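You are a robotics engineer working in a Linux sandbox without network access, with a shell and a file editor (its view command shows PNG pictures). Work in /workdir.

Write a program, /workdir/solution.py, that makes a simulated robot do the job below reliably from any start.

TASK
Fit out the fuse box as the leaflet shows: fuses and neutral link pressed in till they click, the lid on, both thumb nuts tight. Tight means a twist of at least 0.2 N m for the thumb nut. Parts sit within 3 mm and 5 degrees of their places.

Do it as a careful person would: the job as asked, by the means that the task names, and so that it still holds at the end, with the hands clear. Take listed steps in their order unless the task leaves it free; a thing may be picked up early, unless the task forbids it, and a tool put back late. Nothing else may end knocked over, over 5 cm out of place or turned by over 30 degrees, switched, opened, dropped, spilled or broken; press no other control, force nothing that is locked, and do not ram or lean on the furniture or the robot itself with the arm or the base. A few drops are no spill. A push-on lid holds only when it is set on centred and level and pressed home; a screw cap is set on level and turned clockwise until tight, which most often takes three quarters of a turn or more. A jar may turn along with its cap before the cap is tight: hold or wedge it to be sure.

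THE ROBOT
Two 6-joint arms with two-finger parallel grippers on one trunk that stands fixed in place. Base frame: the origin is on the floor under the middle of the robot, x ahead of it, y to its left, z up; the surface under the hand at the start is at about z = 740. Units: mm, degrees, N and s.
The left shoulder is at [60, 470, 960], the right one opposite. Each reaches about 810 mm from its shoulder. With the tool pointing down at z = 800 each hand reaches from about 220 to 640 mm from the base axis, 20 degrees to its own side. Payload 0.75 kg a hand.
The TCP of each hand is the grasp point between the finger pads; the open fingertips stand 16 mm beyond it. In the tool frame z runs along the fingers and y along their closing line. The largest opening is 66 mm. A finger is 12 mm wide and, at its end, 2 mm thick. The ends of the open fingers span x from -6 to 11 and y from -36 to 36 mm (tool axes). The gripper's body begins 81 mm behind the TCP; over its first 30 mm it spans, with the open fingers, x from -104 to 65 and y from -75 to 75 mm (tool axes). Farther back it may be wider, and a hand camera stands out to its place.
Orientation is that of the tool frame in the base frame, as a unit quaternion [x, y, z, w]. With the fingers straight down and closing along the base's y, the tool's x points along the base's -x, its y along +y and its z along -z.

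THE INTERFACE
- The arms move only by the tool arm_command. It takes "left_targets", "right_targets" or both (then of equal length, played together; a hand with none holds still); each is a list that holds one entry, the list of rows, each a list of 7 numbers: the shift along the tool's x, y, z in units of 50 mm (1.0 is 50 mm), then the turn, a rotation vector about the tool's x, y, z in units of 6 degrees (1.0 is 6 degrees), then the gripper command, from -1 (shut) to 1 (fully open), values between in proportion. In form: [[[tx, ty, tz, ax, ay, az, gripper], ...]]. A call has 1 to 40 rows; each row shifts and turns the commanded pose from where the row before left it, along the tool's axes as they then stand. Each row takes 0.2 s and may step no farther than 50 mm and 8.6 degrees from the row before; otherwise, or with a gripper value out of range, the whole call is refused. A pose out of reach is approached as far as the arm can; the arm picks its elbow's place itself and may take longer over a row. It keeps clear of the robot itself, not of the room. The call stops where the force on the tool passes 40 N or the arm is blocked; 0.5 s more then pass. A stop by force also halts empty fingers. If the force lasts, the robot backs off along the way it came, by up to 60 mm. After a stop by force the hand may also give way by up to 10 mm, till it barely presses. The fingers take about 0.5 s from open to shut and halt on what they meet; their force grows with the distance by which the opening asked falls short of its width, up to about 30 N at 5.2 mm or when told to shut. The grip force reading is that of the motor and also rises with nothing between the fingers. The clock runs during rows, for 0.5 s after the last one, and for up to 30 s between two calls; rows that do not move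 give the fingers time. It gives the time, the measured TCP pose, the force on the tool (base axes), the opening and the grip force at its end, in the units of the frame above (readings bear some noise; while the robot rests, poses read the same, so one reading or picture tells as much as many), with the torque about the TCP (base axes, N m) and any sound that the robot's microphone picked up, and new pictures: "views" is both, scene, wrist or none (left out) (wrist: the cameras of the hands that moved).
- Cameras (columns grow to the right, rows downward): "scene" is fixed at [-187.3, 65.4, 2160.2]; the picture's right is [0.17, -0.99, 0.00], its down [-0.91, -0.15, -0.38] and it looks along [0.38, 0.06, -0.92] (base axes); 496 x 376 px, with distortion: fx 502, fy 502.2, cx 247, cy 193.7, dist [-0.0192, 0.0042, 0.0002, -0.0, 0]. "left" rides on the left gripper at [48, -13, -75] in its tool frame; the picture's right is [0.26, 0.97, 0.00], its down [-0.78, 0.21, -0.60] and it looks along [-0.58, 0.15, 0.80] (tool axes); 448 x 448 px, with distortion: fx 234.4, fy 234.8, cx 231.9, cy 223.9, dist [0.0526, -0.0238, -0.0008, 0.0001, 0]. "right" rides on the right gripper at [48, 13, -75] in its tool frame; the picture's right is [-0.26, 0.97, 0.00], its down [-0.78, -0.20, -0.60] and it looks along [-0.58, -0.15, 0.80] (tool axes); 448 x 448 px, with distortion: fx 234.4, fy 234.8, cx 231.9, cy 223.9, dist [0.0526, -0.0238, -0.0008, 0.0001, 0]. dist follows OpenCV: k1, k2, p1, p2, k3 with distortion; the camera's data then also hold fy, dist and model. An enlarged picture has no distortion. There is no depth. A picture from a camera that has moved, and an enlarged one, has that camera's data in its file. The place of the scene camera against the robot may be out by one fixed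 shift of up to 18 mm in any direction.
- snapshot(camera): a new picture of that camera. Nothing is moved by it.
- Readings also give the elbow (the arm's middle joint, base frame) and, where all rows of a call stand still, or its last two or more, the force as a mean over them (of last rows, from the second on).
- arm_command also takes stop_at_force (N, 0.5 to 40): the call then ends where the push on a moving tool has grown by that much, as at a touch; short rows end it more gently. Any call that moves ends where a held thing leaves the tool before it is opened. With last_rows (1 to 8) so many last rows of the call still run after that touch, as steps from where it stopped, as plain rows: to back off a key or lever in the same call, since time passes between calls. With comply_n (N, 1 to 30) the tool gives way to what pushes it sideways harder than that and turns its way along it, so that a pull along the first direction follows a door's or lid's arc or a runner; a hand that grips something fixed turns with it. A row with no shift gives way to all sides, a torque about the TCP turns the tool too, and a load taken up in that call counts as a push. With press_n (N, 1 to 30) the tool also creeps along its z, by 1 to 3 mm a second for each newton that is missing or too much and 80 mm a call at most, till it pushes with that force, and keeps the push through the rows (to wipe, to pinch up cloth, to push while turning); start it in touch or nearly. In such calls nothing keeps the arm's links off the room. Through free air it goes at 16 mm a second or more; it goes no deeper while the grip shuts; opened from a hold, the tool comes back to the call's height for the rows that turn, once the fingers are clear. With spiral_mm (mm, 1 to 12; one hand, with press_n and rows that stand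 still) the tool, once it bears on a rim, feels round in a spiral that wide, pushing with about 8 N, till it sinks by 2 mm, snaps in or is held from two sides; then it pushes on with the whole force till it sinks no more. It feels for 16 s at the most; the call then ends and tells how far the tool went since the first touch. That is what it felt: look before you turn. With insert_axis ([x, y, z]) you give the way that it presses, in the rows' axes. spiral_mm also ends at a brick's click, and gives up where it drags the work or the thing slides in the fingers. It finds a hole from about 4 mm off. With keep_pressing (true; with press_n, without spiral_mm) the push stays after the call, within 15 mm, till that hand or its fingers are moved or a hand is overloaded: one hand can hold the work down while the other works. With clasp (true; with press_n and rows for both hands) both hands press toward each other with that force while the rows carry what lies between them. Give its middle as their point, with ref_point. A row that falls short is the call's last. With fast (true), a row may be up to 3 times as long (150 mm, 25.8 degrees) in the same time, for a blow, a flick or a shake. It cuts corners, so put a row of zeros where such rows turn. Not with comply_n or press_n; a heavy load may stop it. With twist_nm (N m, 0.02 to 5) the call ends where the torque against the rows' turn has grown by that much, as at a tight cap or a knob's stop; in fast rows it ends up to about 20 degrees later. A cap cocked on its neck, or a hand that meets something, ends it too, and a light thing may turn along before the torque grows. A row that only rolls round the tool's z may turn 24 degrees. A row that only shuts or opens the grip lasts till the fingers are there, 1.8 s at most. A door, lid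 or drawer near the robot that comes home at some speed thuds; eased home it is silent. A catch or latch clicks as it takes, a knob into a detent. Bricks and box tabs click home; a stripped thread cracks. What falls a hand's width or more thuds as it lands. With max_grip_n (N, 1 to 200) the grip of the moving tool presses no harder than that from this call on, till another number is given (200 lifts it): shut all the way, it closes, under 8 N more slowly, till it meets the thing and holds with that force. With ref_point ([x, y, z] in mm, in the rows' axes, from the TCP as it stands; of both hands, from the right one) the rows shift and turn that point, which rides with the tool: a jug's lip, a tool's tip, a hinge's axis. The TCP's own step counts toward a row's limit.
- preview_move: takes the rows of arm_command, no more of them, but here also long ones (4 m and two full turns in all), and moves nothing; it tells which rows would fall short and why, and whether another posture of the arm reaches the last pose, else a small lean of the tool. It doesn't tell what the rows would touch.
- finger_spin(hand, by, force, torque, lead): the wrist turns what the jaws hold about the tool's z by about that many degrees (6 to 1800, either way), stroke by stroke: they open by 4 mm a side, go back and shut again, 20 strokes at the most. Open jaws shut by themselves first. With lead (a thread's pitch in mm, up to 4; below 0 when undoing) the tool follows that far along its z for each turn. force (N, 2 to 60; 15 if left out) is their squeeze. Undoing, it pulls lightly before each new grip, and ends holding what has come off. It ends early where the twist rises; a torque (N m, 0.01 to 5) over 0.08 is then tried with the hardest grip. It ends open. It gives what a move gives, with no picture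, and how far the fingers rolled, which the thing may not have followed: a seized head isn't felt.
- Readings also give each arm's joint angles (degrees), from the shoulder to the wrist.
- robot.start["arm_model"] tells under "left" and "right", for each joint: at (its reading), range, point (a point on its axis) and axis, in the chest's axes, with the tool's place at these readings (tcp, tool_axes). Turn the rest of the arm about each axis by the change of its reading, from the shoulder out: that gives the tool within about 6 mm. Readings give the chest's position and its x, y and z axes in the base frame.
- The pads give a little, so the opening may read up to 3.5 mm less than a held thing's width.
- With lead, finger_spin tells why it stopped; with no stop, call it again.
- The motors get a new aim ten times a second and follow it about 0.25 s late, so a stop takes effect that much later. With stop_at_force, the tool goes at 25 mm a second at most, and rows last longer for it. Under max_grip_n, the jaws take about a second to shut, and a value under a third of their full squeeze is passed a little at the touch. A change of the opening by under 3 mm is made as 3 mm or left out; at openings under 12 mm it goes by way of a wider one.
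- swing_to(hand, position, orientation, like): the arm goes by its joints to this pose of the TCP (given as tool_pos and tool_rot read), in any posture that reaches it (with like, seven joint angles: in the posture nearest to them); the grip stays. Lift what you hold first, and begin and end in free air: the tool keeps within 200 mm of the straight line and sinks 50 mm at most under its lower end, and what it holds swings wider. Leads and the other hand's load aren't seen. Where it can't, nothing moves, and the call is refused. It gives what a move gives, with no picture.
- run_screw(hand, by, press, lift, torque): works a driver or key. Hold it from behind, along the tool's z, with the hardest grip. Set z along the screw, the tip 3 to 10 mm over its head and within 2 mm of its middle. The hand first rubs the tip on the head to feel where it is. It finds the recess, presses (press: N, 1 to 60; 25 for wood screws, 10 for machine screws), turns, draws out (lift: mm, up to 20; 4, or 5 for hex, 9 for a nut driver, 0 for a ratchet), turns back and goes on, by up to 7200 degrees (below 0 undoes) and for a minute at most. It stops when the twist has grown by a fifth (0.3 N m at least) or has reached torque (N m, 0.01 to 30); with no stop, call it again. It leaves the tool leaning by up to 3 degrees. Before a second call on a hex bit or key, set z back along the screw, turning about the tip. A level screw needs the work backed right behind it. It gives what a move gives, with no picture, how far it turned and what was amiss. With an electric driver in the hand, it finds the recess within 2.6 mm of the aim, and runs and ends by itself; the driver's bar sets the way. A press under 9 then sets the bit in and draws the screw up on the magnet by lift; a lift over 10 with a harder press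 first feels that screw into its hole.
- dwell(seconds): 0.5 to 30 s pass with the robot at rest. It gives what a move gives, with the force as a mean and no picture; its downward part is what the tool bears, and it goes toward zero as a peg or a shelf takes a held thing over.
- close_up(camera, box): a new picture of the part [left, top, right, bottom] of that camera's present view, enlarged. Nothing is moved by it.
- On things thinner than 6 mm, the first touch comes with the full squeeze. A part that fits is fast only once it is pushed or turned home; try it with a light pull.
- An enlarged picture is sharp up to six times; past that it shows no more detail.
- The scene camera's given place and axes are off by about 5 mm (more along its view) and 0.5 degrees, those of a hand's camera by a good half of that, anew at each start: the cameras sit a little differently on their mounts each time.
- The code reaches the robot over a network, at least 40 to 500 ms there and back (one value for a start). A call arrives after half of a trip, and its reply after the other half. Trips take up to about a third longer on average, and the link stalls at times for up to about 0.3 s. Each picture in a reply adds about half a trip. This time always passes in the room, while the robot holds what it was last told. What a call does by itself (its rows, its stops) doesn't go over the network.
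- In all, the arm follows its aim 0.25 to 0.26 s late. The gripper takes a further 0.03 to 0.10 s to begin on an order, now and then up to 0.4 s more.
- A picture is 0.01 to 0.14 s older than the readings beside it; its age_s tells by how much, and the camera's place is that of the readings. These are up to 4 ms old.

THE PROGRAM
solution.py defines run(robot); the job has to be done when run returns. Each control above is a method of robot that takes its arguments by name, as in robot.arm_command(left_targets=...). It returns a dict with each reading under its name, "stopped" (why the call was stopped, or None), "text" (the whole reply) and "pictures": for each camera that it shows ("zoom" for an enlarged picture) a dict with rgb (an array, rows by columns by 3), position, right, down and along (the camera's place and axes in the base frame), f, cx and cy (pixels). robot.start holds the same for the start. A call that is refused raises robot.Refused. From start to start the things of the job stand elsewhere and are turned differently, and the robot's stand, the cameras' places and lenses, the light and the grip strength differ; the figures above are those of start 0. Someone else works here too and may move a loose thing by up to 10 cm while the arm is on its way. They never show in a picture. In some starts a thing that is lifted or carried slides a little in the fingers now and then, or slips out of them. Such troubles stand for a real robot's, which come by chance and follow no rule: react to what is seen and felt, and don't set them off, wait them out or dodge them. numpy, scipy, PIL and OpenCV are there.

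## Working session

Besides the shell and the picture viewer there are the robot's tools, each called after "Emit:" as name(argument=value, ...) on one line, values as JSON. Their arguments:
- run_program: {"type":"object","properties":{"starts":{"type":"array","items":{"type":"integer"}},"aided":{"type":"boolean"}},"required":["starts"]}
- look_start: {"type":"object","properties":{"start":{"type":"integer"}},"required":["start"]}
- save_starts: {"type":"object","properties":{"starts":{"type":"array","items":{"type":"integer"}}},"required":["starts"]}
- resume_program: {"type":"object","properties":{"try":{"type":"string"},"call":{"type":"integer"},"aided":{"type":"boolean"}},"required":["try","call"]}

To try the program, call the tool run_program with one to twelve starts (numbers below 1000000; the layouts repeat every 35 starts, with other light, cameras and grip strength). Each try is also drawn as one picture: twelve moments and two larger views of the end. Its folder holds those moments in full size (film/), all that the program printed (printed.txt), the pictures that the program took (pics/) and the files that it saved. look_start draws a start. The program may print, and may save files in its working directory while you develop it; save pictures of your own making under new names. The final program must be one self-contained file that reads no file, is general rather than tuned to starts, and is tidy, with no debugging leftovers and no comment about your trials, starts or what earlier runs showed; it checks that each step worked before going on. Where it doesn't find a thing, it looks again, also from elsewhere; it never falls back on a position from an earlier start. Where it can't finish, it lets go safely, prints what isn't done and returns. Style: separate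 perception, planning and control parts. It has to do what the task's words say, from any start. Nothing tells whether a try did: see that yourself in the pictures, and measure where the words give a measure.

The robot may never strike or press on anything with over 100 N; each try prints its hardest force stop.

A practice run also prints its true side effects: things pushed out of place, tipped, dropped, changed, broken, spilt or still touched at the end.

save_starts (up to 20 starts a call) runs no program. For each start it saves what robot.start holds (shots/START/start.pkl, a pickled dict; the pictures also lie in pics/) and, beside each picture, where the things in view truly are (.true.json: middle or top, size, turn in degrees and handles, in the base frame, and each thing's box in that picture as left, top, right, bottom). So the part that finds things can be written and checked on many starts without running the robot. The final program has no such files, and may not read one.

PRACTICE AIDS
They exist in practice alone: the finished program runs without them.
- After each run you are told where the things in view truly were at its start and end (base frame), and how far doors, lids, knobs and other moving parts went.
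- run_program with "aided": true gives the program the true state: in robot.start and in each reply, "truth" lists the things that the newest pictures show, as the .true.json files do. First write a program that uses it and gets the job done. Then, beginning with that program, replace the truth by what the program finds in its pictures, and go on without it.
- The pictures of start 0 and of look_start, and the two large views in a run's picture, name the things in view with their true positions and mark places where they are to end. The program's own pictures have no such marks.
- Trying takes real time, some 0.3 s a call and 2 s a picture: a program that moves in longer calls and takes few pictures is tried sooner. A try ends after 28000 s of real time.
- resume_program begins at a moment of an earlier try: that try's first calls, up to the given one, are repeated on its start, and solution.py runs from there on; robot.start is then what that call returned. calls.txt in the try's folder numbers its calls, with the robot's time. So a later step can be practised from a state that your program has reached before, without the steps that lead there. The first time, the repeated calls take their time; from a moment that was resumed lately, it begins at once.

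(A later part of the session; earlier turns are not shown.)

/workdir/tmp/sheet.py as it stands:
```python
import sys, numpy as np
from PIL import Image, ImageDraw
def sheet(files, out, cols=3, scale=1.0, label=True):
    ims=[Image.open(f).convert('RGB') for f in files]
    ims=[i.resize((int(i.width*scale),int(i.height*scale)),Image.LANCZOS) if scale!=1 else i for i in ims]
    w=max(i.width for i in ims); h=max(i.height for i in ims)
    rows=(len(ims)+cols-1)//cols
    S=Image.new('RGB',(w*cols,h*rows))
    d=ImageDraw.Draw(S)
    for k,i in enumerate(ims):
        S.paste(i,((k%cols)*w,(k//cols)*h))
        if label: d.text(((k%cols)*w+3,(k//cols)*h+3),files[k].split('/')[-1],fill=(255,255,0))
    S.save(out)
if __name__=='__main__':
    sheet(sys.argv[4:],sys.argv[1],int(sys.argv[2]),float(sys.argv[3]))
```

Emit:
run_program(starts=[20,21,22,23,24,25,26,27,28,29,30,31])

```text
start 20: the program ran to its end; ended at 1479 s after 664 calls; force stops 0; side effects: none; picture: runs/030_start20/film.png
truly, at the start (base frame, mm): wide grommet middle [366.0, 15.0, 753.0], turned 5.0 degrees; narrow grommet middle [570.0, 165.0, 753.0], turned 63.0 degrees; narrow grommet middle [240.0, 257.0, 753.0], turned 117.0 degrees; partition middle [513.0, 8.0, 779.0], turned -90.0 degrees; partition middle [513.0, -37.0, 779.0], turned -90.0 degrees; partition middle [513.0, -79.0, 779.0], turned -90.0 degrees; terminal cover middle [598.0, -204.0, 752.0], turned 95.0 degrees; terminal cover middle [286.0, 498.0, 752.0], turned -65.0 degrees; box lid middle [462.0, 508.0, 778.0], turned -97.0 degrees; blade fuse middle [242.0, 136.0, 754.0], turned -161.0 degrees; blade fuse middle [449.0, -181.0, 754.0], turned 22.0 degrees; blade fuse middle [278.0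, -71.0, 754.0], turned 21.0 degrees; neutral link middle [384.0, -295.0, 751.0], turned -128.0 degrees; thumb nut middle [426.0, 36.0, 750.0], turned -175.0 degrees; thumb nut middle [379.0, -147.0, 750.0], turned 72.0 degrees; leaflet middle [718.0, 225.0, 873.0], turned -85.0 degrees
truly, at the end (base frame, mm): wide grommet middle [330.0, 200.0, 763.0], turned -90.0 degrees; narrow grommet middle [517.0, 229.0, 763.0], turned -90.0 degrees; narrow grommet middle [516.0, 166.0, 763.0], turned -90.0 degrees; partition middle [422.0, 151.0, 779.0], turned 90.0 degrees; partition middle [423.0, 200.0, 779.0], turned -90.0 degrees; partition middle [423.0, 249.0, 779.0], turned -90.0 degrees; terminal cover middle [366.0, 200.0, 782.0], turned -90.0 degrees; terminal cover middle [480.0, 199.0, 782.0], turned -90.0 degrees; box lid middle [424.0, 201.0, 814.0], turned -90.0 degrees; blade fuse middle [423.0, 176.0, 780.0], turned 90.0 degrees; blade fuse middle [423.0, 272.0, 780.0], turned 90.0 degrees; blade fuse middle [423.0, 224.0, 780.0], turned 90.0 degrees; neutral link middle [423.0, 128.0, 780.0], turned -90.0 degrees; thumb nut middle [503.0, 290.0, 840.0], turned -132.0 degrees; thumb nut middle [343.0, 110.0, 840.0], turned 161.0 degrees
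The fuse box is fitted out.

start 21: the program ran to its end; ended at 2394 s after 876 calls; force stops 0; side effects: none; picture: runs/030_start21/film.png
truly, at the start (base frame, mm): wide grommet middle [260.0, -16.0, 753.0], turned -126.0 degrees; narrow grommet middle [398.0, -42.0, 753.0], turned -109.0 degrees; narrow grommet middle [220.0, -150.0, 753.0], turned -71.0 degrees; partition middle [513.0, -92.0, 779.0], turned -90.0 degrees; partition middle [513.0, -137.0, 779.0], turned -90.0 degrees; partition middle [513.0, -179.0, 779.0], turned -90.0 degrees; terminal cover middle [354.0, -168.0, 752.0], turned 0.0 degrees; terminal cover middle [292.0, 208.0, 752.0], turned 89.0 degrees; box lid middle [447.0, 371.0, 778.0], turned -90.0 degrees; blade fuse middle [419.0, -240.0, 754.0], turned -113.0 degrees; blade fuse middle [367.0, -352.0, 754.0], turned -116.0 degrees; blade fuse middle [341.0, -78.0, 754.0], turned 88.0 degrees; neutral link middle [644.0, -300.0, 751.0], turned -154.0 degrees; thumb nut middle [305.0, -264.0, 750.0], turned -91.0 degrees; thumb nut middle [559.0, 55.0, 750.0], turned -118.0 degrees; leaflet middle [717.0, -4.0, 873.0], turned -88.0 degrees
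truly, at the end (base frame, mm): wide grommet middle [330.0, 100.0, 763.0], turned -90.0 degrees; narrow grommet middle [516.0, 130.0, 763.0], turned -90.0 degrees; narrow grommet middle [516.0, 66.0, 763.0], turned -90.0 degrees; partition middle [422.0, 101.0, 779.0], turned 90.0 degrees; partition middle [423.0, 52.0, 779.0], turned -90.0 degrees; partition middle [422.0, 148.0, 779.0], turned 90.0 degrees; terminal cover middle [365.0, 101.0, 782.0], turned 90.0 degrees; terminal cover middle [481.0, 100.0, 782.0], turned 90.0 degrees; box lid middle [423.0, 100.0, 814.0], turned -90.0 degrees; blade fuse middle [423.0, 76.0, 780.0], turned -90.0 degrees; blade fuse middle [423.0, 124.0, 780.0], turned -90.0 degrees; blade fuse middle [423.0, 172.0, 780.0], turned -90.0 degrees; neutral link middle [423.0, 28.0, 780.0], turned -90.0 degrees; thumb nut middle [503.0, 190.0, 840.0], turned 37.0 degrees; thumb nut middle [559.0, 55.0, 750.0], turned -118.0 degrees
near thumb nut: no way to bring a thumb nut to its seat
near thumb nut: no way to bring a thumb nut to its seat
near thumb nut: no way to bring a thumb nut to its seat
near thumb nut: no way to bring a thumb nut to its seat
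near thumb nut: no way to bring a thumb nut to its seat
near thumb nut: no way to bring a thumb nut to its seat
Not done: near thumb nut

start 22: the program ran to its end; ended at 1453 s after 660 calls; force stops 1, the hardest at 40 N; side effects: none; picture: runs/030_start22/film.png
truly, at the start (base frame, mm): wide grommet middle [304.0, 9.0, 753.0], turned 175.0 degrees; narrow grommet middle [482.0, 396.0, 753.0], turned -2.0 degrees; narrow grommet middle [301.0, 181.0, 753.0], turned 3.0 degrees; partition middle [563.0, 58.0, 779.0], turned -90.0 degrees; partition middle [563.0, 13.0, 779.0], turned -90.0 degrees; partition middle [563.0, -29.0, 779.0], turned -90.0 degrees; terminal cover middle [476.0, 13.0, 752.0], turned -85.0 degrees; terminal cover middle [339.0, 640.0, 752.0], turned -88.0 degrees; box lid middle [532.0, 558.0, 778.0], turned -104.0 degrees; blade fuse middle [420.0, -231.0, 754.0], turned 125.0 degrees; blade fuse middle [617.0, -158.0, 754.0], turned -104.0 degrees; blade fuse middle [410.0, -16.0, 754.0], turned 170.0 degrees; neutral link middle [309.0, -75.0, 751.0], turned -18.0 degrees; thumb nut middle [328.0, 114.0, 750.0], turned 108.0 degrees; thumb nut middle [395.0, -141.0, 750.0], turned -29.0 degrees
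truly, at the end (base frame, mm): wide grommet middle [380.0, 250.0, 763.0], turned 89.0 degrees; narrow grommet middle [566.0, 216.0, 763.0], turned 90.0 degrees; narrow grommet middle [566.0, 280.0, 763.0], turned 90.0 degrees; partition middle [473.0, 202.0, 779.0], turned -90.0 degrees; partition middle [473.0, 298.0, 779.0], turned -90.0 degrees; partition middle [472.0, 249.0, 779.0], turned -90.0 degrees; terminal cover middle [416.0, 250.0, 782.0], turned -90.0 degrees; terminal cover middle [532.0, 249.0, 782.0], turned -90.0 degrees; box lid middle [474.0, 250.0, 814.0], turned -91.0 degrees; blade fuse middle [473.0, 322.0, 780.0], turned 90.0 degrees; blade fuse middle [473.0, 226.0, 780.0], turned 90.0 degrees; blade fuse middle [473.0, 274.0, 780.0], turned 90.0 degrees; neutral link middle [473.0, 178.0, 780.0], turned 90.0 degrees; thumb nut middle [553.0, 340.0, 840.0], turned -114.0 degrees; thumb nut middle [393.0, 160.0, 840.0], turned 86.0 degrees
partition 3: stopped in row 1 (left hand): the force on the tool passed its limit at 40 N (the readings are from after the stop); the commanded pose is now the measured one
The fuse box is fitted out.

start 23: the program ran to its end; ended at 1744 s after 651 calls; force stops 0; side effects: none; picture: runs/030_start23/film.png
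truly, at the start (base frame, mm): wide grommet middle [587.0, 154.0, 753.0], turned 71.0 degrees; narrow grommet middle [295.0, 284.0, 753.0], turned -39.0 degrees; narrow grommet middle [534.0, 308.0, 753.0], turned 10.0 degrees; partition middle [513.0, -42.0, 779.0], turned -90.0 degrees; partition middle [513.0, -87.0, 779.0], turned -90.0 degrees; partition middle [513.0, -129.0, 779.0], turned -90.0 degrees; terminal cover middle [659.0, -220.0, 752.0], turned 106.0 degrees; terminal cover middle [301.0, 414.0, 752.0], turned -86.0 degrees; box lid middle [469.0, 502.0, 778.0], turned 115.0 degrees; blade fuse middle [373.0, -41.0, 754.0], turned -126.0 degrees; blade fuse middle [364.0, -305.0, 754.0], turned -52.0 degrees; blade fuse middle [501.0, -304.0, 754.0], turned -108.0 degrees; neutral link middle [265.0, 168.0, 751.0], turned -57.0 degrees; thumb nut middle [490.0, -217.0, 750.0], turned 52.0 degrees; thumb nut middle [276.0, 18.0, 750.0], turned 118.0 degrees
truly, at the end (base frame, mm): wide grommet middle [330.0, 150.0, 763.0], turned -90.0 degrees; narrow grommet middle [516.0, 115.0, 763.0], turned 90.0 degrees; narrow grommet middle [516.0, 179.0, 763.0], turned 90.0 degrees; partition middle [423.0, 102.0, 779.0], turned 90.0 degrees; partition middle [422.0, 151.0, 779.0], turned 90.0 degrees; partition middle [423.0, 199.0, 779.0], turned -90.0 degrees; terminal cover middle [365.0, 149.0, 782.0], turned -90.0 degrees; terminal cover middle [481.0, 150.0, 782.0], turned -90.0 degrees; box lid middle [423.0, 150.0, 814.0], turned -90.0 degrees; blade fuse middle [423.0, 126.0, 780.0], turned -90.0 degrees; blade fuse middle [423.0, 222.0, 780.0], turned 90.0 degrees; blade fuse middle [423.0, 174.0, 780.0], turned 90.0 degrees; neutral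 link middle [423.0, 78.0, 780.0], turned -90.0 degrees; thumb nut middle [343.0, 60.0, 840.0], turned -98.0 degrees; thumb nut middle [503.0, 240.0, 840.0], turned -153.0 degrees
The fuse box is fitted out.

start 24: the program ran to its end; ended at 1823 s after 817 calls; force stops 0; side effects: none; picture: runs/030_start24/film.png
truly, at the start (base frame, mm): wide grommet middle [585.0, 282.0, 753.0], turned -140.0 degrees; narrow grommet middle [313.0, 138.0, 753.0], turned 153.0 degrees; narrow grommet middle [407.0, -86.0, 753.0], turned 85.0 degrees; partition middle [563.0, -42.0, 779.0], turned -90.0 degrees; partition middle [563.0, -87.0, 779.0], turned -90.0 degrees; partition middle [563.0, -129.0, 779.0], turned -90.0 degrees; terminal cover middle [352.0, -168.0, 752.0], turned -94.0 degrees; terminal cover middle [349.0, 499.0, 752.0], turned -100.0 degrees; box lid middle [521.0, 488.0, 778.0], turned 78.0 degrees; blade fuse middle [575.0, 18.0, 754.0], turned -89.0 degrees; blade fuse middle [480.0, 11.0, 754.0], turned 86.0 degrees; blade fuse middle [324.0, -23.0, 754.0], turned -86.0 degrees; neutral link middle [299.0, -331.0, 751.0], turned 51.0 degrees; thumb nut middle [658.0, -209.0, 750.0], turned -145.0 degrees; thumb nut middle [459.0, -227.0, 750.0], turned -46.0 degrees
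truly, at the end (base frame, mm): wide grommet middle [380.0, 150.0, 763.0], turned -90.0 degrees; narrow grommet middle [566.0, 180.0, 763.0], turned -89.0 degrees; narrow grommet middle [566.0, 116.0, 763.0], turned 90.0 degrees; partition middle [473.0, 101.0, 779.0], turned 90.0 degrees; partition middle [473.0, 150.0, 779.0], turned -90.0 degrees; partition middle [473.0, 199.0, 779.0], turned -90.0 degrees; terminal cover middle [415.0, 151.0, 782.0], turned 90.0 degrees; terminal cover middle [532.0, 149.0, 782.0], turned -90.0 degrees; box lid middle [474.0, 149.0, 814.0], turned -90.0 degrees; blade fuse middle [473.0, 126.0, 780.0], turned 90.0 degrees; blade fuse middle [473.0, 174.0, 780.0], turned 90.0 degrees; blade fuse middle [473.0, 222.0, 780.0], turned 90.0 degrees; neutral link middle [473.0, 78.0, 780.0], turned -90.0 degrees; thumb nut middle [393.0, 60.0, 840.0], turned -28.0 degrees; thumb nut middle [553.0, 240.0, 840.0], turned 49.0 degrees
fuse L3: the fingers didn't close on the fuse
fuse L3: something is in the way of the fingers at the fuse
The fuse box is fitted out.

start 25: the program ran to its end; ended at 366 s after 162 calls; force stops 0; side effects: none; picture: runs/030_start25/film.png
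truly, at the start (base frame, mm): wide grommet middle [579.0, -33.0, 753.0], turned -108.0 degrees; narrow grommet middle [572.0, 240.0, 753.0], turned 149.0 degrees; narrow grommet middle [261.0, 104.0, 753.0], turned -135.0 degrees; partition middle [513.0, -92.0, 779.0], turned -90.0 degrees; partition middle [513.0, -137.0, 779.0], turned -90.0 degrees; partition middle [513.0, -179.0, 779.0], turned -90.0 degrees; terminal cover middle [286.0, -144.0, 752.0], turned 26.0 degrees; terminal cover middle [254.0, 230.0, 752.0], turned 87.0 degrees; box lid middle [461.0, 408.0, 778.0], turned 86.0 degrees; blade fuse middle [333.0, -249.0, 754.0], turned 92.0 degrees; blade fuse middle [238.0, 0.0, 754.0], turned 11.0 degrees; blade fuse middle [283.0, -373.0, 754.0], turned 14.0 degrees; neutral link middle [448.0, -314.0, 751.0], turned 161.0 degrees; thumb nut middle [676.0, -220.0, 750.0], turned 87.0 degrees; thumb nut middle [486.0, -236.0, 750.0], turned 98.0 degrees; leaflet middle [728.0, 77.0, 873.0], turned -91.0 degrees
truly, at the end (base frame, mm): wide grommet middle [579.0, -33.0, 753.0], turned -108.0 degrees; narrow grommet middle [516.0, 66.0, 763.0], turned 90.0 degrees; narrow grommet middle [516.0, 129.0, 763.0], turned -90.0 degrees; partition middle [513.0, -92.0, 779.0], turned -90.0 degrees; partition middle [513.0, -137.0, 779.0], turned -90.0 degrees; partition middle [513.0, -179.0, 779.0], turned -90.0 degrees; terminal cover middle [286.0, -144.0, 752.0], turned 26.0 degrees; terminal cover middle [254.0, 230.0, 752.0], turned 87.0 degrees; box lid middle [461.0, 408.0, 778.0], turned 86.0 degrees; blade fuse middle [333.0, -249.0, 754.0], turned 92.0 degrees; blade fuse middle [238.0, 0.0, 754.0], turned 11.0 degrees; blade fuse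 middle [283.0, -373.0, 754.0], turned 14.0 degrees; neutral link middle [448.0, -314.0, 751.0], turned 161.0 degrees; thumb nut middle [676.0, -220.0, 750.0], turned 87.0 degrees; thumb nut middle [486.0, -236.0, 750.0], turned 98.0 degrees
near grommet: no way to bring a wide grommet to its seat
near grommet: no way to bring a wide grommet to its seat
near grommet: no way to bring a wide grommet to its seat
near grommet: no way to bring a wide grommet to its seat
near grommet: no way to bring a wide grommet to its seat
near grommet: no way to bring a wide grommet to its seat
Not done: near grommet, fuse L1, fuse L2, fuse L3, neutral link, partition 1, partition 2, partition 3, green cover, yellow cover, lid, far thumb nut, near thumb nut

start 26: the program ran to its end; ended at 1468 s after 610 calls; force stops 0; side effects: none; picture: runs/030_start26/film.png
truly, at the start (base frame, mm): wide grommet middle [280.0, 143.0, 753.0], turned -95.0 degrees; narrow grommet middle [570.0, 405.0, 753.0], turned -7.0 degrees; narrow grommet middle [360.0, 115.0, 753.0], turned -25.0 degrees; partition middle [563.0, 59.0, 779.0], turned -90.0 degrees; partition middle [563.0, 14.0, 779.0], turned -90.0 degrees; partition middle [563.0, -29.0, 779.0], turned -90.0 degrees; terminal cover middle [394.0, 60.0, 752.0], turned 175.0 degrees; terminal cover middle [322.0, 449.0, 752.0], turned 90.0 degrees; box lid middle [471.0, 582.0, 778.0], turned 176.0 degrees; blade fuse middle [330.0, -129.0, 754.0], turned 50.0 degrees; blade fuse middle [636.0, -111.0, 754.0], turned 21.0 degrees; blade fuse middle [507.0, -171.0, 754.0], turned 83.0 degrees; neutral link middle [298.0, -22.0, 751.0], turned -51.0 degrees; thumb nut middle [299.0, 246.0, 750.0], turned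 141.0 degrees; thumb nut middle [446.0, -241.0, 750.0], turned 68.0 degrees
truly, at the end (base frame, mm): wide grommet middle [380.0, 250.0, 763.0], turned -90.0 degrees; narrow grommet middle [566.0, 216.0, 763.0], turned 90.0 degrees; narrow grommet middle [566.0, 280.0, 763.0], turned 89.0 degrees; partition middle [473.0, 202.0, 779.0], turned -90.0 degrees; partition middle [474.0, 251.0, 779.0], turned -90.0 degrees; partition middle [474.0, 298.0, 779.0], turned -90.0 degrees; terminal cover middle [416.0, 249.0, 782.0], turned -90.0 degrees; terminal cover middle [531.0, 249.0, 782.0], turned 90.0 degrees; box lid middle [473.0, 251.0, 814.0], turned -90.0 degrees; blade fuse middle [473.0, 226.0, 780.0], turned -90.0 degrees; blade fuse middle [473.0, 274.0, 780.0], turned -90.0 degrees; blade fuse middle [473.0, 322.0, 780.0], turned 90.0 degrees; neutral link middle [473.0, 178.0, 780.0], turned -90.0 degrees; thumb nut middle [553.0, 340.0, 840.0], turned -82.0 degrees; thumb nut middle [393.0, 160.0, 840.0], turned 166.0 degrees
The fuse box is fitted out.

start 27: the program ran to its end; ended at 361 s after 143 calls; force stops 0; side effects: none; picture: runs/030_start27/film.png
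truly, at the start (base frame, mm): wide grommet middle [483.0, -108.0, 753.0], turned -177.0 degrees; narrow grommet middle [355.0, -58.0, 753.0], turned -3.0 degrees; narrow grommet middle [294.0, -285.0, 753.0], turned -60.0 degrees; partition middle [563.0, -142.0, 779.0], turned -90.0 degrees; partition middle [563.0, -187.0, 779.0], turned -90.0 degrees; partition middle [563.0, -229.0, 779.0], turned -90.0 degrees; terminal cover middle [665.0, -292.0, 752.0], turned 177.0 degrees; terminal cover middle [334.0, 332.0, 752.0], turned -82.0 degrees; box lid middle [489.0, 324.0, 778.0], turned -98.0 degrees; blade fuse middle [317.0, 94.0, 754.0], turned 167.0 degrees; blade fuse middle [314.0, -380.0, 754.0], turned 126.0 degrees; blade fuse middle [480.0, -420.0, 754.0], turned 133.0 degrees; neutral link middle [602.0, -404.0, 751.0], turned -26.0 degrees; thumb nut middle [613.0, -67.0, 750.0], turned 91.0 degrees; thumb nut middle [360.0, -181.0, 750.0], turned -63.0 degrees; leaflet middle [758.0, -10.0, 873.0], turned -94.0 degrees
truly, at the end (base frame, mm): wide grommet middle [483.0, -108.0, 753.0], turned -177.0 degrees; narrow grommet middle [566.0, 80.0, 763.0], turned -90.0 degrees; narrow grommet middle [294.0, -285.0, 753.0], turned -60.0 degrees; partition middle [563.0, -142.0, 779.0], turned -90.0 degrees; partition middle [563.0, -187.0, 779.0], turned -90.0 degrees; partition middle [563.0, -229.0, 779.0], turned -90.0 degrees; terminal cover middle [665.0, -292.0, 752.0], turned 177.0 degrees; terminal cover middle [334.0, 332.0, 752.0], turned -82.0 degrees; box lid middle [489.0, 324.0, 778.0], turned -98.0 degrees; blade fuse middle [317.0, 94.0, 754.0], turned 167.0 degrees; blade fuse middle [314.0, -380.0, 754.0], turned 126.0 degrees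; blade fuse middle [480.0, -420.0, 754.0], turned 133.0 degrees; neutral link middle [602.0, -404.0, 751.0], turned -26.0 degrees; thumb nut middle [613.0, -67.0, 750.0], turned 91.0 degrees; thumb nut middle [360.0, -181.0, 750.0], turned -63.0 degrees
far right grommet: no way to bring a narrow grommet to its seat
far right grommet: no way to bring a narrow grommet to its seat
far right grommet: no way to bring a narrow grommet to its seat
far right grommet: no way to bring a narrow grommet to its seat
far right grommet: no way to bring a narrow grommet to its seat
far right grommet: no way to bring a narrow grommet to its seat
Not done: far right grommet, near grommet, fuse L1, fuse L2, fuse L3, neutral link, partition 1, partition 2, partition 3, green cover, yellow cover, lid, far thumb nut, near thumb nut

start 28: the program ran to its end; ended at 1699 s after 751 calls; force stops 0; side effects: none; picture: runs/030_start28/film.png
truly, at the start (base frame, mm): wide grommet middle [294.0, 217.0, 753.0], turned 140.0 degrees; narrow grommet middle [410.0, -54.0, 753.0], turned -39.0 degrees; narrow grommet middle [404.0, -300.0, 753.0], turned -138.0 degrees; partition middle [513.0, -92.0, 779.0], turned -90.0 degrees; partition middle [513.0, -137.0, 779.0], turned -90.0 degrees; partition middle [513.0, -179.0, 779.0], turned -90.0 degrees; terminal cover middle [345.0, -323.0, 752.0], turned 83.0 degrees; terminal cover middle [310.0, 460.0, 752.0], turned -103.0 degrees; box lid middle [476.0, 384.0, 778.0], turned 2.0 degrees; blade fuse middle [303.0, -42.0, 754.0], turned -104.0 degrees; blade fuse middle [339.0, -152.0, 754.0], turned 55.0 degrees; blade fuse middle [593.0, -422.0, 754.0], turned -120.0 degrees; neutral link middle [516.0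, -282.0, 751.0], turned 35.0 degrees; thumb nut middle [292.0, -312.0, 750.0], turned -166.0 degrees; thumb nut middle [656.0, -169.0, 750.0], turned -140.0 degrees
truly, at the end (base frame, mm): wide grommet middle [330.0, 100.0, 763.0], turned 90.0 degrees; narrow grommet middle [516.0, 130.0, 763.0], turned 90.0 degrees; narrow grommet middle [516.0, 66.0, 763.0], turned -90.0 degrees; partition middle [423.0, 52.0, 779.0], turned -90.0 degrees; partition middle [422.0, 147.0, 779.0], turned 90.0 degrees; partition middle [422.0, 100.0, 779.0], turned 90.0 degrees; terminal cover middle [365.0, 100.0, 782.0], turned 90.0 degrees; terminal cover middle [482.0, 100.0, 782.0], turned -90.0 degrees; box lid middle [423.0, 99.0, 814.0], turned -90.0 degrees; blade fuse middle [423.0, 124.0, 780.0], turned -90.0 degrees; blade fuse middle [423.0, 172.0, 780.0], turned 90.0 degrees; blade fuse middle [423.0, 76.0, 780.0], turned 90.0 degrees; neutral link middle [423.0, 28.0, 780.0], turned -90.0 degrees; thumb nut middle [503.0, 190.0, 840.0], turned 9.0 degrees; thumb nut middle [343.0, 10.0, 840.0], turned -116.0 degrees
fuse L3: the fuse isn't where it was
The fuse box is fitted out.

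start 29: the program ran to its end; ended at 1464 s after 648 calls; force stops 0; side effects: none; picture: runs/030_start29/film.png
truly, at the start (base frame, mm): wide grommet middle [268.0, 110.0, 753.0], turned 132.0 degrees; narrow grommet middle [254.0, 10.0, 753.0], turned -130.0 degrees; narrow grommet middle [537.0, 259.0, 753.0], turned -123.0 degrees; partition middle [513.0, -42.0, 779.0], turned -90.0 degrees; partition middle [513.0, -87.0, 779.0], turned -90.0 degrees; partition middle [513.0, -129.0, 779.0], turned -90.0 degrees; terminal cover middle [350.0, -44.0, 752.0], turned -175.0 degrees; terminal cover middle [289.0, 314.0, 752.0], turned -107.0 degrees; box lid middle [511.0, 524.0, 778.0], turned -60.0 degrees; blade fuse middle [442.0, -291.0, 754.0], turned -39.0 degrees; blade fuse middle [405.0, -122.0, 754.0], turned -81.0 degrees; blade fuse middle [256.0, -136.0, 754.0], turned -110.0 degrees; neutral link middle [365.0, -276.0, 751.0], turned -2.0 degrees; thumb nut middle [232.0, -252.0, 750.0], turned 34.0 degrees; thumb nut middle [418.0, -198.0, 750.0], turned 12.0 degrees; leaflet middle [686.0, 60.0, 873.0], turned -93.0 degrees
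truly, at the end (base frame, mm): wide grommet middle [330.0, 150.0, 763.0], turned 90.0 degrees; narrow grommet middle [516.0, 180.0, 763.0], turned 90.0 degrees; narrow grommet middle [516.0, 116.0, 763.0], turned -90.0 degrees; partition middle [424.0, 150.0, 779.0], turned -90.0 degrees; partition middle [424.0, 103.0, 779.0], turned 90.0 degrees; partition middle [423.0, 198.0, 779.0], turned -90.0 degrees; terminal cover middle [365.0, 149.0, 782.0], turned -90.0 degrees; terminal cover middle [480.0, 150.0, 782.0], turned -90.0 degrees; box lid middle [423.0, 151.0, 814.0], turned -90.0 degrees; blade fuse middle [423.0, 222.0, 780.0], turned 90.0 degrees; blade fuse middle [423.0, 126.0, 780.0], turned 90.0 degrees; blade fuse middle [423.0, 174.0, 780.0], turned 90.0 degrees; neutral link middle [423.0, 78.0, 780.0], turned -90.0 degrees; thumb nut middle [343.0, 60.0, 840.0], turned 70.0 degrees; thumb nut middle [503.0, 240.0, 840.0], turned 151.0 degrees
fuse L2: stopped in row 5 (right hand): the held thing left the tool; the commanded pose is now the measured one
The fuse box is fitted out.

start 30: the program ran to its end; ended at 553 s after 245 calls; force stops 0; side effects: none; picture: runs/030_start30/film.png
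truly, at the start (base frame, mm): wide grommet middle [303.0, 188.0, 753.0], turned -156.0 degrees; narrow grommet middle [624.0, 259.0, 753.0], turned 72.0 degrees; narrow grommet middle [385.0, 14.0, 753.0], turned -173.0 degrees; partition middle [563.0, -41.0, 779.0], turned -90.0 degrees; partition middle [563.0, -86.0, 779.0], turned -90.0 degrees; partition middle [563.0, -129.0, 779.0], turned -90.0 degrees; terminal cover middle [616.0, -285.0, 752.0], turned 69.0 degrees; terminal cover middle [303.0, 327.0, 752.0], turned -116.0 degrees; box lid middle [525.0, 451.0, 778.0], turned 6.0 degrees; blade fuse middle [300.0, -64.0, 754.0], turned -115.0 degrees; blade fuse middle [399.0, -307.0, 754.0], turned -143.0 degrees; blade fuse middle [612.0, 22.0, 754.0], turned 91.0 degrees; neutral link middle [455.0, -58.0, 751.0], turned 92.0 degrees; thumb nut middle [446.0, -118.0, 750.0], turned 106.0 degrees; thumb nut middle [485.0, -344.0, 750.0], turned -151.0 degrees
truly, at the end (base frame, mm): wide grommet middle [380.0, 150.0, 763.0], turned -90.0 degrees; narrow grommet middle [566.0, 116.0, 763.0], turned 90.0 degrees; narrow grommet middle [566.0, 180.0, 763.0], turned 90.0 degrees; partition middle [563.0, -41.0, 779.0], turned -90.0 degrees; partition middle [563.0, -86.0, 779.0], turned -90.0 degrees; partition middle [563.0, -129.0, 779.0], turned -90.0 degrees; terminal cover middle [616.0, -285.0, 752.0], turned 69.0 degrees; terminal cover middle [303.0, 327.0, 752.0], turned -116.0 degrees; box lid middle [525.0, 451.0, 778.0], turned 6.0 degrees; blade fuse middle [473.0, 222.0, 780.0], turned -90.0 degrees; blade fuse middle [473.0, 174.0, 780.0], turned 90.0 degrees; blade fuse middle [612.0, 22.0, 754.0], turned 91.0 degrees; neutral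 link middle [455.0, -58.0, 751.0], turned 92.0 degrees; thumb nut middle [446.0, -118.0, 750.0], turned 106.0 degrees; thumb nut middle [485.0, -344.0, 750.0], turned -151.0 degrees
fuse L3: no way to bring a fuse to its seat
fuse L3: no way to bring a fuse to its seat
fuse L3: no way to bring a fuse to its seat
fuse L3: no way to bring a fuse to its seat
fuse L3: no way to bring a fuse to its seat
fuse L3: no way to bring a fuse to its seat
Not done: fuse L3, neutral link, partition 1, partition 2, partition 3, green cover, yellow cover, lid, far thumb nut, near thumb nut

start 31: the program ran to its end; ended at 1847 s after 697 calls; force stops 0; side effects: none; picture: runs/030_start31/film.png
truly, at the start (base frame, mm): wide grommet middle [273.0, -69.0, 753.0], turned 70.0 degrees; narrow grommet middle [279.0, 69.0, 753.0], turned 121.0 degrees; narrow grommet middle [331.0, 283.0, 753.0], turned -15.0 degrees; partition middle [513.0, -92.0, 779.0], turned -90.0 degrees; partition middle [513.0, -137.0, 779.0], turned -90.0 degrees; partition middle [513.0, -179.0, 779.0], turned -90.0 degrees; terminal cover middle [653.0, -288.0, 752.0], turned 6.0 degrees; terminal cover middle [241.0, 341.0, 752.0], turned 97.0 degrees; box lid middle [458.0, 484.0, 778.0], turned -110.0 degrees; blade fuse middle [520.0, -47.0, 754.0], turned 84.0 degrees; blade fuse middle [372.0, -218.0, 754.0], turned -60.0 degrees; blade fuse middle [428.0, -80.0, 754.0], turned 179.0 degrees; neutral link middle [637.0, -173.0, 751.0], turned -15.0 degrees; thumb nut middle [248.0, -315.0, 750.0], turned -71.0 degrees; thumb nut middle [374.0, -109.0, 750.0], turned -180.0 degrees; leaflet middle [679.0, 124.0, 873.0], turned -88.0 degrees
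truly, at the end (base frame, mm): wide grommet middle [330.0, 100.0, 763.0], turned 90.0 degrees; narrow grommet middle [516.0, 65.0, 763.0], turned 90.0 degrees; narrow grommet middle [516.0, 129.0, 763.0], turned 90.0 degrees; partition middle [424.0, 100.0, 779.0], turned 90.0 degrees; partition middle [423.0, 148.0, 779.0], turned 90.0 degrees; partition middle [423.0, 52.0, 779.0], turned -90.0 degrees; terminal cover middle [365.0, 101.0, 782.0], turned 89.0 degrees; terminal cover middle [481.0, 100.0, 782.0], turned -90.0 degrees; box lid middle [424.0, 100.0, 814.0], turned -90.0 degrees; blade fuse middle [423.0, 76.0, 780.0], turned -90.0 degrees; blade fuse middle [423.0, 172.0, 780.0], turned -90.0 degrees; blade fuse middle [423.0, 124.0, 780.0], turned -90.0 degrees; neutral link middle [423.0, 28.0, 780.0], turned -90.0 degrees; thumb nut middle [343.0, 10.0, 840.0], turned 136.0 degrees; thumb nut middle [503.0, 190.0, 840.0], turned -65.0 degrees
yellow cover: the yellow cover doesn't sit in its place
The fuse box is fitted out.
```

```bash
cd /workdir
ls runs/030_start21 runs/030_start21/film; ls runs/030_start25/pics | head -40 | tr '\n' ' '; sed -n 1,40p dev/dry.py | cut -c1-220; cat dev/t10.py | cut -c1-220
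```

```text
runs/030_start21:
calls.txt
film
film.png
pics
printed.txt
solution.py

runs/030_start21/film:
00_0s.png
01_80s.png
02_152s.png
03_248s.png
04_402s.png
05_627s.png
06_1024s.png
07_1270s.png
08_1527s.png
09_1727s.png
10_2026s.png
11_2394s.png
000_left.json 000_left.png 000_right.json 000_right.png 000_scene.json 000_scene.png 007_scene.json 007_scene.png 008_zoom.json 008_zoom.png 009_zoom.json 009_zoom.png 010_zoom.json 010_zoom.png 011_zoom.json 011_zoom.png 012_zoom.json 012_zoom.png 013_zoom.json 013_zoom.png 014_zoom.json 014_zoom.png 015_zoom.json 015_zoom.png 021_right.json 021_right.png 026_right.json 026_right.png 033_left.json 033_left.png 039_left.json 039_left.png 043_left.json 043_left.png 047_left.json 047_left.png 050_left.json 050_left.png 057_left.json 057_left.png """Dry run: the job's logic against a crude stand-in for the robot (no physics, oracle vision). usage: dry.py [-v] [slip=P] LAYOUT..."""
import core, sys, time, traceback
from core import *
from t10 import world_from, start
VERBOSE='-v' in sys.argv
OPT={a.split('=')[0]:float(a.split('=')[1]) for a in sys.argv if '=' in a}
class S: pass
def say(*a):
    if VERBOSE: print(f'{S.calls:4d}',*a,flush=True)
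def true_tool(side):
    h=S.job.hands[side]; return h.drive.kinematics.forward(h.drive.posture+S.off[side])
def true_pose(t):
    o=S.truth[t]
    return true_tool(o['hand'])@o['local'] if o['hand'] else o['pose']
def true_cam(frame):
    for s,h in S.job.hands.items():
        if frame is h.camera: return true_tool(s)@S.mount[s]
    return S.job.world.overhead.pose
def carried(side): return [t for t,o in S.truth.items() if o['hand']==side]
def drop(t):
    T=true_pose(t); o=S.truth[t]; o['hand']=None
    T=nudge(T,np.r_[S.rng.normal(size=2)*8,0,S.rng.normal(size=3)*OPT.get('tumble',20)])
    o['pose']=t.kind.settled(T); say('   DROP',t.kind.name,o['pose'][:3,3])
def check(side,qs,touch):
    h=S.job.hands[side]; arm=h.drive.kinematics
    tools=arm.forward(np.array(qs)+S.off[side]); pts=GRIPPER.points(h.drive.gap); load=carried(side)
    sets=[('hand',pts)]+([] if touch else [(t.kind.name,apply(S.truth[t]['local'],t.kind.hull)) for t in load])
    other=S.job.other(h)
    bodies=[(t.kind.name,t.shape.solids,true_pose(t),t.shape) for t in S.truth if t not in load]
    bodies+=[('other hand',GRIPPER.solids(other.drive.gap),true_tool(other.side),None)]+[('trunk',s,T,None) for s,T in S.job.planner.stands]
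    for what,P in sets:
        Pw=np.einsum('nij,kj->nki',tools[:,:3,:3],P)+tools[:,None,:3,3]; Pw=Pw.reshape(-1,3)
        if Pw[:,2].min()<TABLE_Z-1.5: S.hits.append(f'{S.stage}:{what}/table {TABLE_Z-Pw[:,2].min():.0f}'); say('   HIT',S.hits[-1])
        for name,solids,T,shape in bodies:
            L=apply(inv(T),Pw)
            if shape is not None: L=L[np.all((L>shape.low)&(L<shape.high),axis=1)]
            if len(L):
                d=min(s.distance(L).min() for s in solids)
                if d<-1.5: S.hits.append(f'{S.stage}:{what}/{name} {-d:.0f}'); say('   HIT',S.hits[-1])
def follow(d,path,pushes=None):
from core import *
import time
start=load('007_start0')[0][3]
arms={s:Kinematics(start,s) for s in SIDES}
KN={k.name:k for g in SEARCH_ORDER for k in g}
def world_from(s):
    W=World(); items=[]
    if os.path.exists(f'/workdir/tmp/found{s}.pkl'):
        items=pickle.load(open(f'/workdir/tmp/found{s}.pkl','rb')); b=items[2][1]
        off=np.array([23+50*round((b[0,3]-28)/50),50*round((b[1,3]-5)/50)])-b[:2,3]
        items=[(n,shift(*off)@T) for n,T in items]
    else:
        tr={}
        for f in glob.glob(f'/workdir/shots/{s}/pics/*.true.json'):
            for t in json.load(open(f))['things']: tr[t['name'],tuple(t['centre'])]=t
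        P=np.array([t['centre'] for t in tr.values() if t['name']=='partition']).mean(0)
        items=[('rack',shift(P[0],P[1],740)),('fuse box',shift(P[0]-90,50*round((P[1]+237)/50),740))]
        for t in tr.values():
            n=t['name']; c=t['centre']
            if n=='partition': continue
            n={'box lid':'lid','blade fuse':'fuse','terminal cover':'green cover' if c[1]>200 else 'yellow cover'}.get(n,n)
            k=KN[n]; R=turn(z=t['yaw']+(90 if n in('lid','leaflet','fuse','neutral link') else 0))@k.rests[1 if t['tilt']>45 else 0][0]
            m=apply(R,k.shape.centre if n!='leaflet' else (96,0,0))
            items.append((n,shift(c[0]-m[0],c[1]-m[1],740)@R))
    for n,T in items:
        th=[t for t in W.all(KN[n]) if not t.known][0]; th.put(None,th.kind.settled(T),spread(1,1)); th.known=True
    for p,y in zip(W.all(PARTITION),RACK_SLOTS): p.put(W.rack,shift(0,y,6),spread(1,1)); p.known=True
    W.table=np.array([(180,-400),(900,-400),(900,760),(180,760)],np.float32)
    return W
def lean(T): 
    return np.sign(T[2,0])*angle(T[:3,2],-EZ)
if __name__=='__main__':
  for s in map(int,sys.argv[1:]):
    W=world_from(s); P=Planner(W,arms); t0=time.time(); out=[]; n=0
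    for seat in sum(STEPS,[]):
        cands=[t for t in W.all(seat.kind) if t.known and t.seat is None]
        if not cands: out.append(seat.name[:9]+':none'); continue
        opts=[(P.next_move(t,seat,P.terrain([t])),t) for t in cands[:1]]
        m,t=opts[0]
        if seat.kind is NUT: m=P.next_move(t,seat,P.terrain([t]+W.all(LID)),later=P.terrain([t]))
        pass; txt=seat.name.replace('grommet','g').replace('partition','p').replace('thumb ','').replace('neutral ','').replace(' cover','')+':'
        held=None
        while m is not None:
            n+=1; txt+=f"{m.side[0].upper()}{m.cost:.0f}({lean(t.pose@m.grip.pose):.0f},{lean(m.target@m.grip.pose):.0f})"
            t.put(None,m.target,spread(1,1))
            if m.final: break
            held=(SIDES[m.side=='left'],m.onward) if m.onward else None
            txt+='^' if held else '>'
            m=P.next_move(t,seat,P.terrain([t]),held)
        if m is None: txt+='FAIL'
        t.put(W.box,seat.pose,spread(1,1)); t.seat=seat; out.append(txt)
    print(s,'box y %.0f'%W.box.pose[1,3],'%.0fs'%(time.time()-t0),n,'moves',' '.join(out),flush=True)
```

Emit:
save_starts(starts=[20,21,22,23,24,25,26,27,28,29,30,31])

```text
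shots/20: start.pkl, pics/000_scene.true.json, pics/000_right.true.json, pics/000_left.true.json
shots/21: start.pkl, pics/000_scene.true.json, pics/000_right.true.json, pics/000_left.true.json
shots/22: start.pkl, pics/000_scene.true.json, pics/000_right.true.json, pics/000_left.true.json
shots/23: start.pkl, pics/000_scene.true.json, pics/000_right.true.json, pics/000_left.true.json
shots/24: start.pkl, pics/000_scene.true.json, pics/000_right.true.json, pics/000_left.true.json
shots/25: start.pkl, pics/000_scene.true.json, pics/000_right.true.json, pics/000_left.true.json
shots/26: start.pkl, pics/000_scene.true.json, pics/000_right.true.json, pics/000_left.true.json
shots/27: start.pkl, pics/000_scene.true.json, pics/000_right.true.json, pics/000_left.true.json
shots/28: start.pkl, pics/000_scene.true.json, pics/000_right.true.json, pics/000_left.true.json
shots/29: start.pkl, pics/000_scene.true.json, pics/000_right.true.json, pics/000_left.true.json
shots/30: start.pkl, pics/000_scene.true.json, pics/000_right.true.json, pics/000_left.true.json
shots/31: start.pkl, pics/000_scene.true.json, pics/000_right.true.json, pics/000_left.true.json
```

```bash
cd /workdir/dev; (OMP_NUM_THREADS=1 python3 t10.py 21 25 20 22 23 24 > ../tmp/o1.txt 2>&1 & OMP_NUM_THREADS=1 python3 t10.py 27 30 26 28 29 31 > ../tmp/o2.txt 2>&1; wait); cat ../tmp/o1.txt ../tmp/o2.txt | sed 's/far //g; s/near //g'; cd ..; python3 tmp/sheet.py tmp/a.png 2 1.4 shots/21/pics/000_scene.png shots/25/pics/000_scene.png shots/27/pics/000_scene.png shots/30/pics/000_scene.png
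```

```text
21 box y 100 16s 23 moves left g:R20(-10,-10)>L9(0,0) right g:R35(-20,-20)>L16(-30,-30) g:L9(10,10) fuse L1:R26(40,-50)>L9(-10,-10) fuse L2:R24(45,-45)>L10(-10,-10) fuse L3:R35(0,0)>R23(40,-50)>L10(0,0) link:R25(-50,40) p 1:R16(30,30) p 2:R28(-60,-40)^L9(30,10) p 3:R28(-40,-30)^L12(40,30) green:L9(-10,-10) yellow:R17(20,20) lid:L8(0,0) nut:R23(0,0)>L12(0,0) nut:FAIL
25 box y 100 11s 21 moves left g:L11(0,0) right g:L13(-10,-10) g:FAIL fuse L1:R24(40,-50)>L11(10,10) fuse L2:R41(-20,-20)>R23(40,-50)>L10(0,0) fuse L3:R24(40,-50)>L10(0,0) link:R18(45,-45) p 1:R16(30,30) p 2:R28(-60,-40)^L9(30,10) p 3:R28(-40,-30)^L12(40,30) green:L10(-10,-10) yellow:L14(-30,-30) lid:L8(0,0) nut:R26(-30,-30)>L12(0,0) nut:R11(0,0)
20 box y 200 16s 24 moves left g:L18(-10,-10) right g:L23(0,0) g:L8(-10,-10) fuse L1:L37(-20,-20)>R21(40,-50)>L8(0,0) fuse L2:R33(0,0)>R22(45,-45)>L10(0,0) fuse L3:R28(40,-50)>L10(0,0) link:R24(40,-50)>L8(0,0) p 1:L15(30,30) p 2:L23(40,40) p 3:R27(60,40)^L9(30,10) green:L8(10,10) yellow:R18(-20,-20)>L8(10,10) lid:L8(0,0) nut:L15(0,0) nut:R22(0,0)>L11(0,0)
22 box y 250 12s 21 moves left g:L9(0,0) right g:L9(0,0) g:L8(0,0) fuse L1:R22(-45,45)>L9(-10,-10) fuse L2:R23(45,-45)>L10(0,0) fuse L3:L22(-45,45)>L10(0,0) link:R22(40,-50)>L8(0,0) p 1:L14(30,30) p 2:L20(40,40) p 3:R27(-60,-40)^L9(30,10) green:L8(0,0) yellow:L13(20,20) lid:L8(0,0) nut:L12(0,0) nut:R22(0,0)>L11(0,0)
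23 box y 150 18s 25 moves left g:L9(0,0) right g:L10(0,0) g:L26(-20,-20)>L9(0,0) fuse L1:R32(0,0)>R22(-45,45)>L9(0,0) fuse L2:R23(45,-45)>L10(0,0) fuse L3:R23(45,-45)>L10(0,0) link:L29(-20,-20)>R17(-45,45) p 1:L25(40,40) p 2:R27(60,40)^L9(-30,-10) p 3:R27(60,40)^L9(30,10) green:L9(10,10) yellow:R20(-30,-30)>L9(-10,-10) lid:L8(0,0) nut:R24(0,0)>L11(0,0) nut:L12(0,0)
24 box y 150 20s 23 moves left g:L11(0,0) right g:L20(-30,-30) g:L10(0,0) fuse L1:FAIL fuse L2:L42(20,20)>L23(45,-45)>L10(0,0) fuse L3:R22(-45,45)>L10(0,0) link:R21(45,-45) p 1:R27(60,40)^L9(-30,-10) p 2:R27(-60,-40)^L9(30,10) p 3:R27(-60,-40)^L9(30,10) green:L10(0,0) yellow:R17(0,0)>L8(10,10) lid:L8(0,0) nut:R25(-30,-30)>L11(0,0) nut:R22(-15,-15)>L11(0,0)
27 box y 50 16s 17 moves left g:FAIL right g:FAIL g:R12(10,10) fuse L1:L25(-40,50)>L8(0,0) fuse L2:R25(45,-45)>L10(-10,-10) fuse L3:R23(45,-45)>L11(20,20) link:R27(0,0)>R16(-45,45) p 1:R14(30,30) p 2:R20(40,40) p 3:R28(-30,-30)^L14(40,40) green:L17(-20,-20) yellow:R17(20,20) lid:L9(10,10) nut:FAIL nut:R11(0,0)
30 box y 150 23s 26 moves left g:L31(-20,-20)>L11(0,0) right g:L20(-20,-20) g:L8(0,0) fuse L1:R31(0,0)>R21(45,-45)>L8(0,0) fuse L2:R32(0,0)>R22(45,-45)>L10(0,0) fuse L3:FAIL link:R31(10,10)>R20(-45,45) p 1:R27(60,40)^L9(-30,-10) p 2:R27(60,40)^L9(-30,-10) p 3:R27(60,40)^L9(30,10) green:L10(0,0) yellow:R18(-20,-20)>L8(10,10) lid:L8(0,0) nut:R22(-15,-15)>L11(0,0) nut:R22(-15,-15)>L11(0,0)
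26 box y 250 15s 23 moves left g:L12(0,0) right g:L11(-20,-20) g:L8(0,0) fuse L1:R29(40,-50)>L9(-10,-10) fuse L2:R40(-30,-30)>R22(45,-45)>L10(-10,-10) fuse L3:R33(0,0)>R22(45,-45)>L10(-10,-10) link:R22(-45,45)>L8(0,0) p 1:L14(30,30) p 2:L20(40,40) p 3:R27(-60,-40)^L9(30,10) green:L9(0,0) yellow:L9(-10,-10) lid:L8(0,0) nut:L11(0,0) nut:R22(0,0)>L11(0,0)
28 box y 100 18s 26 moves left g:R18(0,0)>L9(0,0) right g:R22(0,0)>L13(-10,-10) g:L8(0,0) fuse L1:R26(40,-50)>L8(0,0) fuse L2:R33(0,0)>R23(40,-50)>L10(0,0) fuse L3:R23(-45,45)>L10(0,0) link:R27(0,0)>R16(-45,45) p 1:R16(30,30) p 2:R27(60,40)^L9(-30,-10) p 3:R27(60,40)^L9(30,10) green:L9(0,0) yellow:R17(20,20) lid:L8(0,0) nut:R23(15,15)>L12(0,0) nut:R26(-30,-30)>R11(0,0)
29 box y 150 16s 23 moves left g:L10(10,10) right g:L11(-10,-10) g:L8(0,0) fuse L1:R21(40,-50)>L8(0,0) fuse L2:R23(-50,40)>L10(0,0) fuse L3:R34(10,10)>R23(40,-50)>L10(0,0) link:R18(45,-45) p 1:L25(40,40) p 2:R27(-60,-40)^L9(30,10) p 3:R27(60,40)^L9(30,10) green:L8(0,0) yellow:L9(-10,-10) lid:L8(0,0) nut:R23(-15,-15)>L11(0,0) nut:R23(0,0)>L11(0,0)
31 box y 100 13s 21 moves left g:L9(0,0) right g:L14(-10,-10) g:L9(-10,-10) fuse L1:FAIL fuse L2:R23(40,-50)>L10(0,0) fuse L3:R26(40,-50)>L10(0,0) link:R35(30,30)>R17(45,-45) p 1:R16(30,30) p 2:R28(-60,-40)^L9(30,10) p 3:R27(60,40)^L9(30,10) green:L11(20,20) yellow:R19(-20,-20)>L9(0,0) lid:L8(0,0) nut:R23(15,15)>L12(0,0) nut:R11(0,0)
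```

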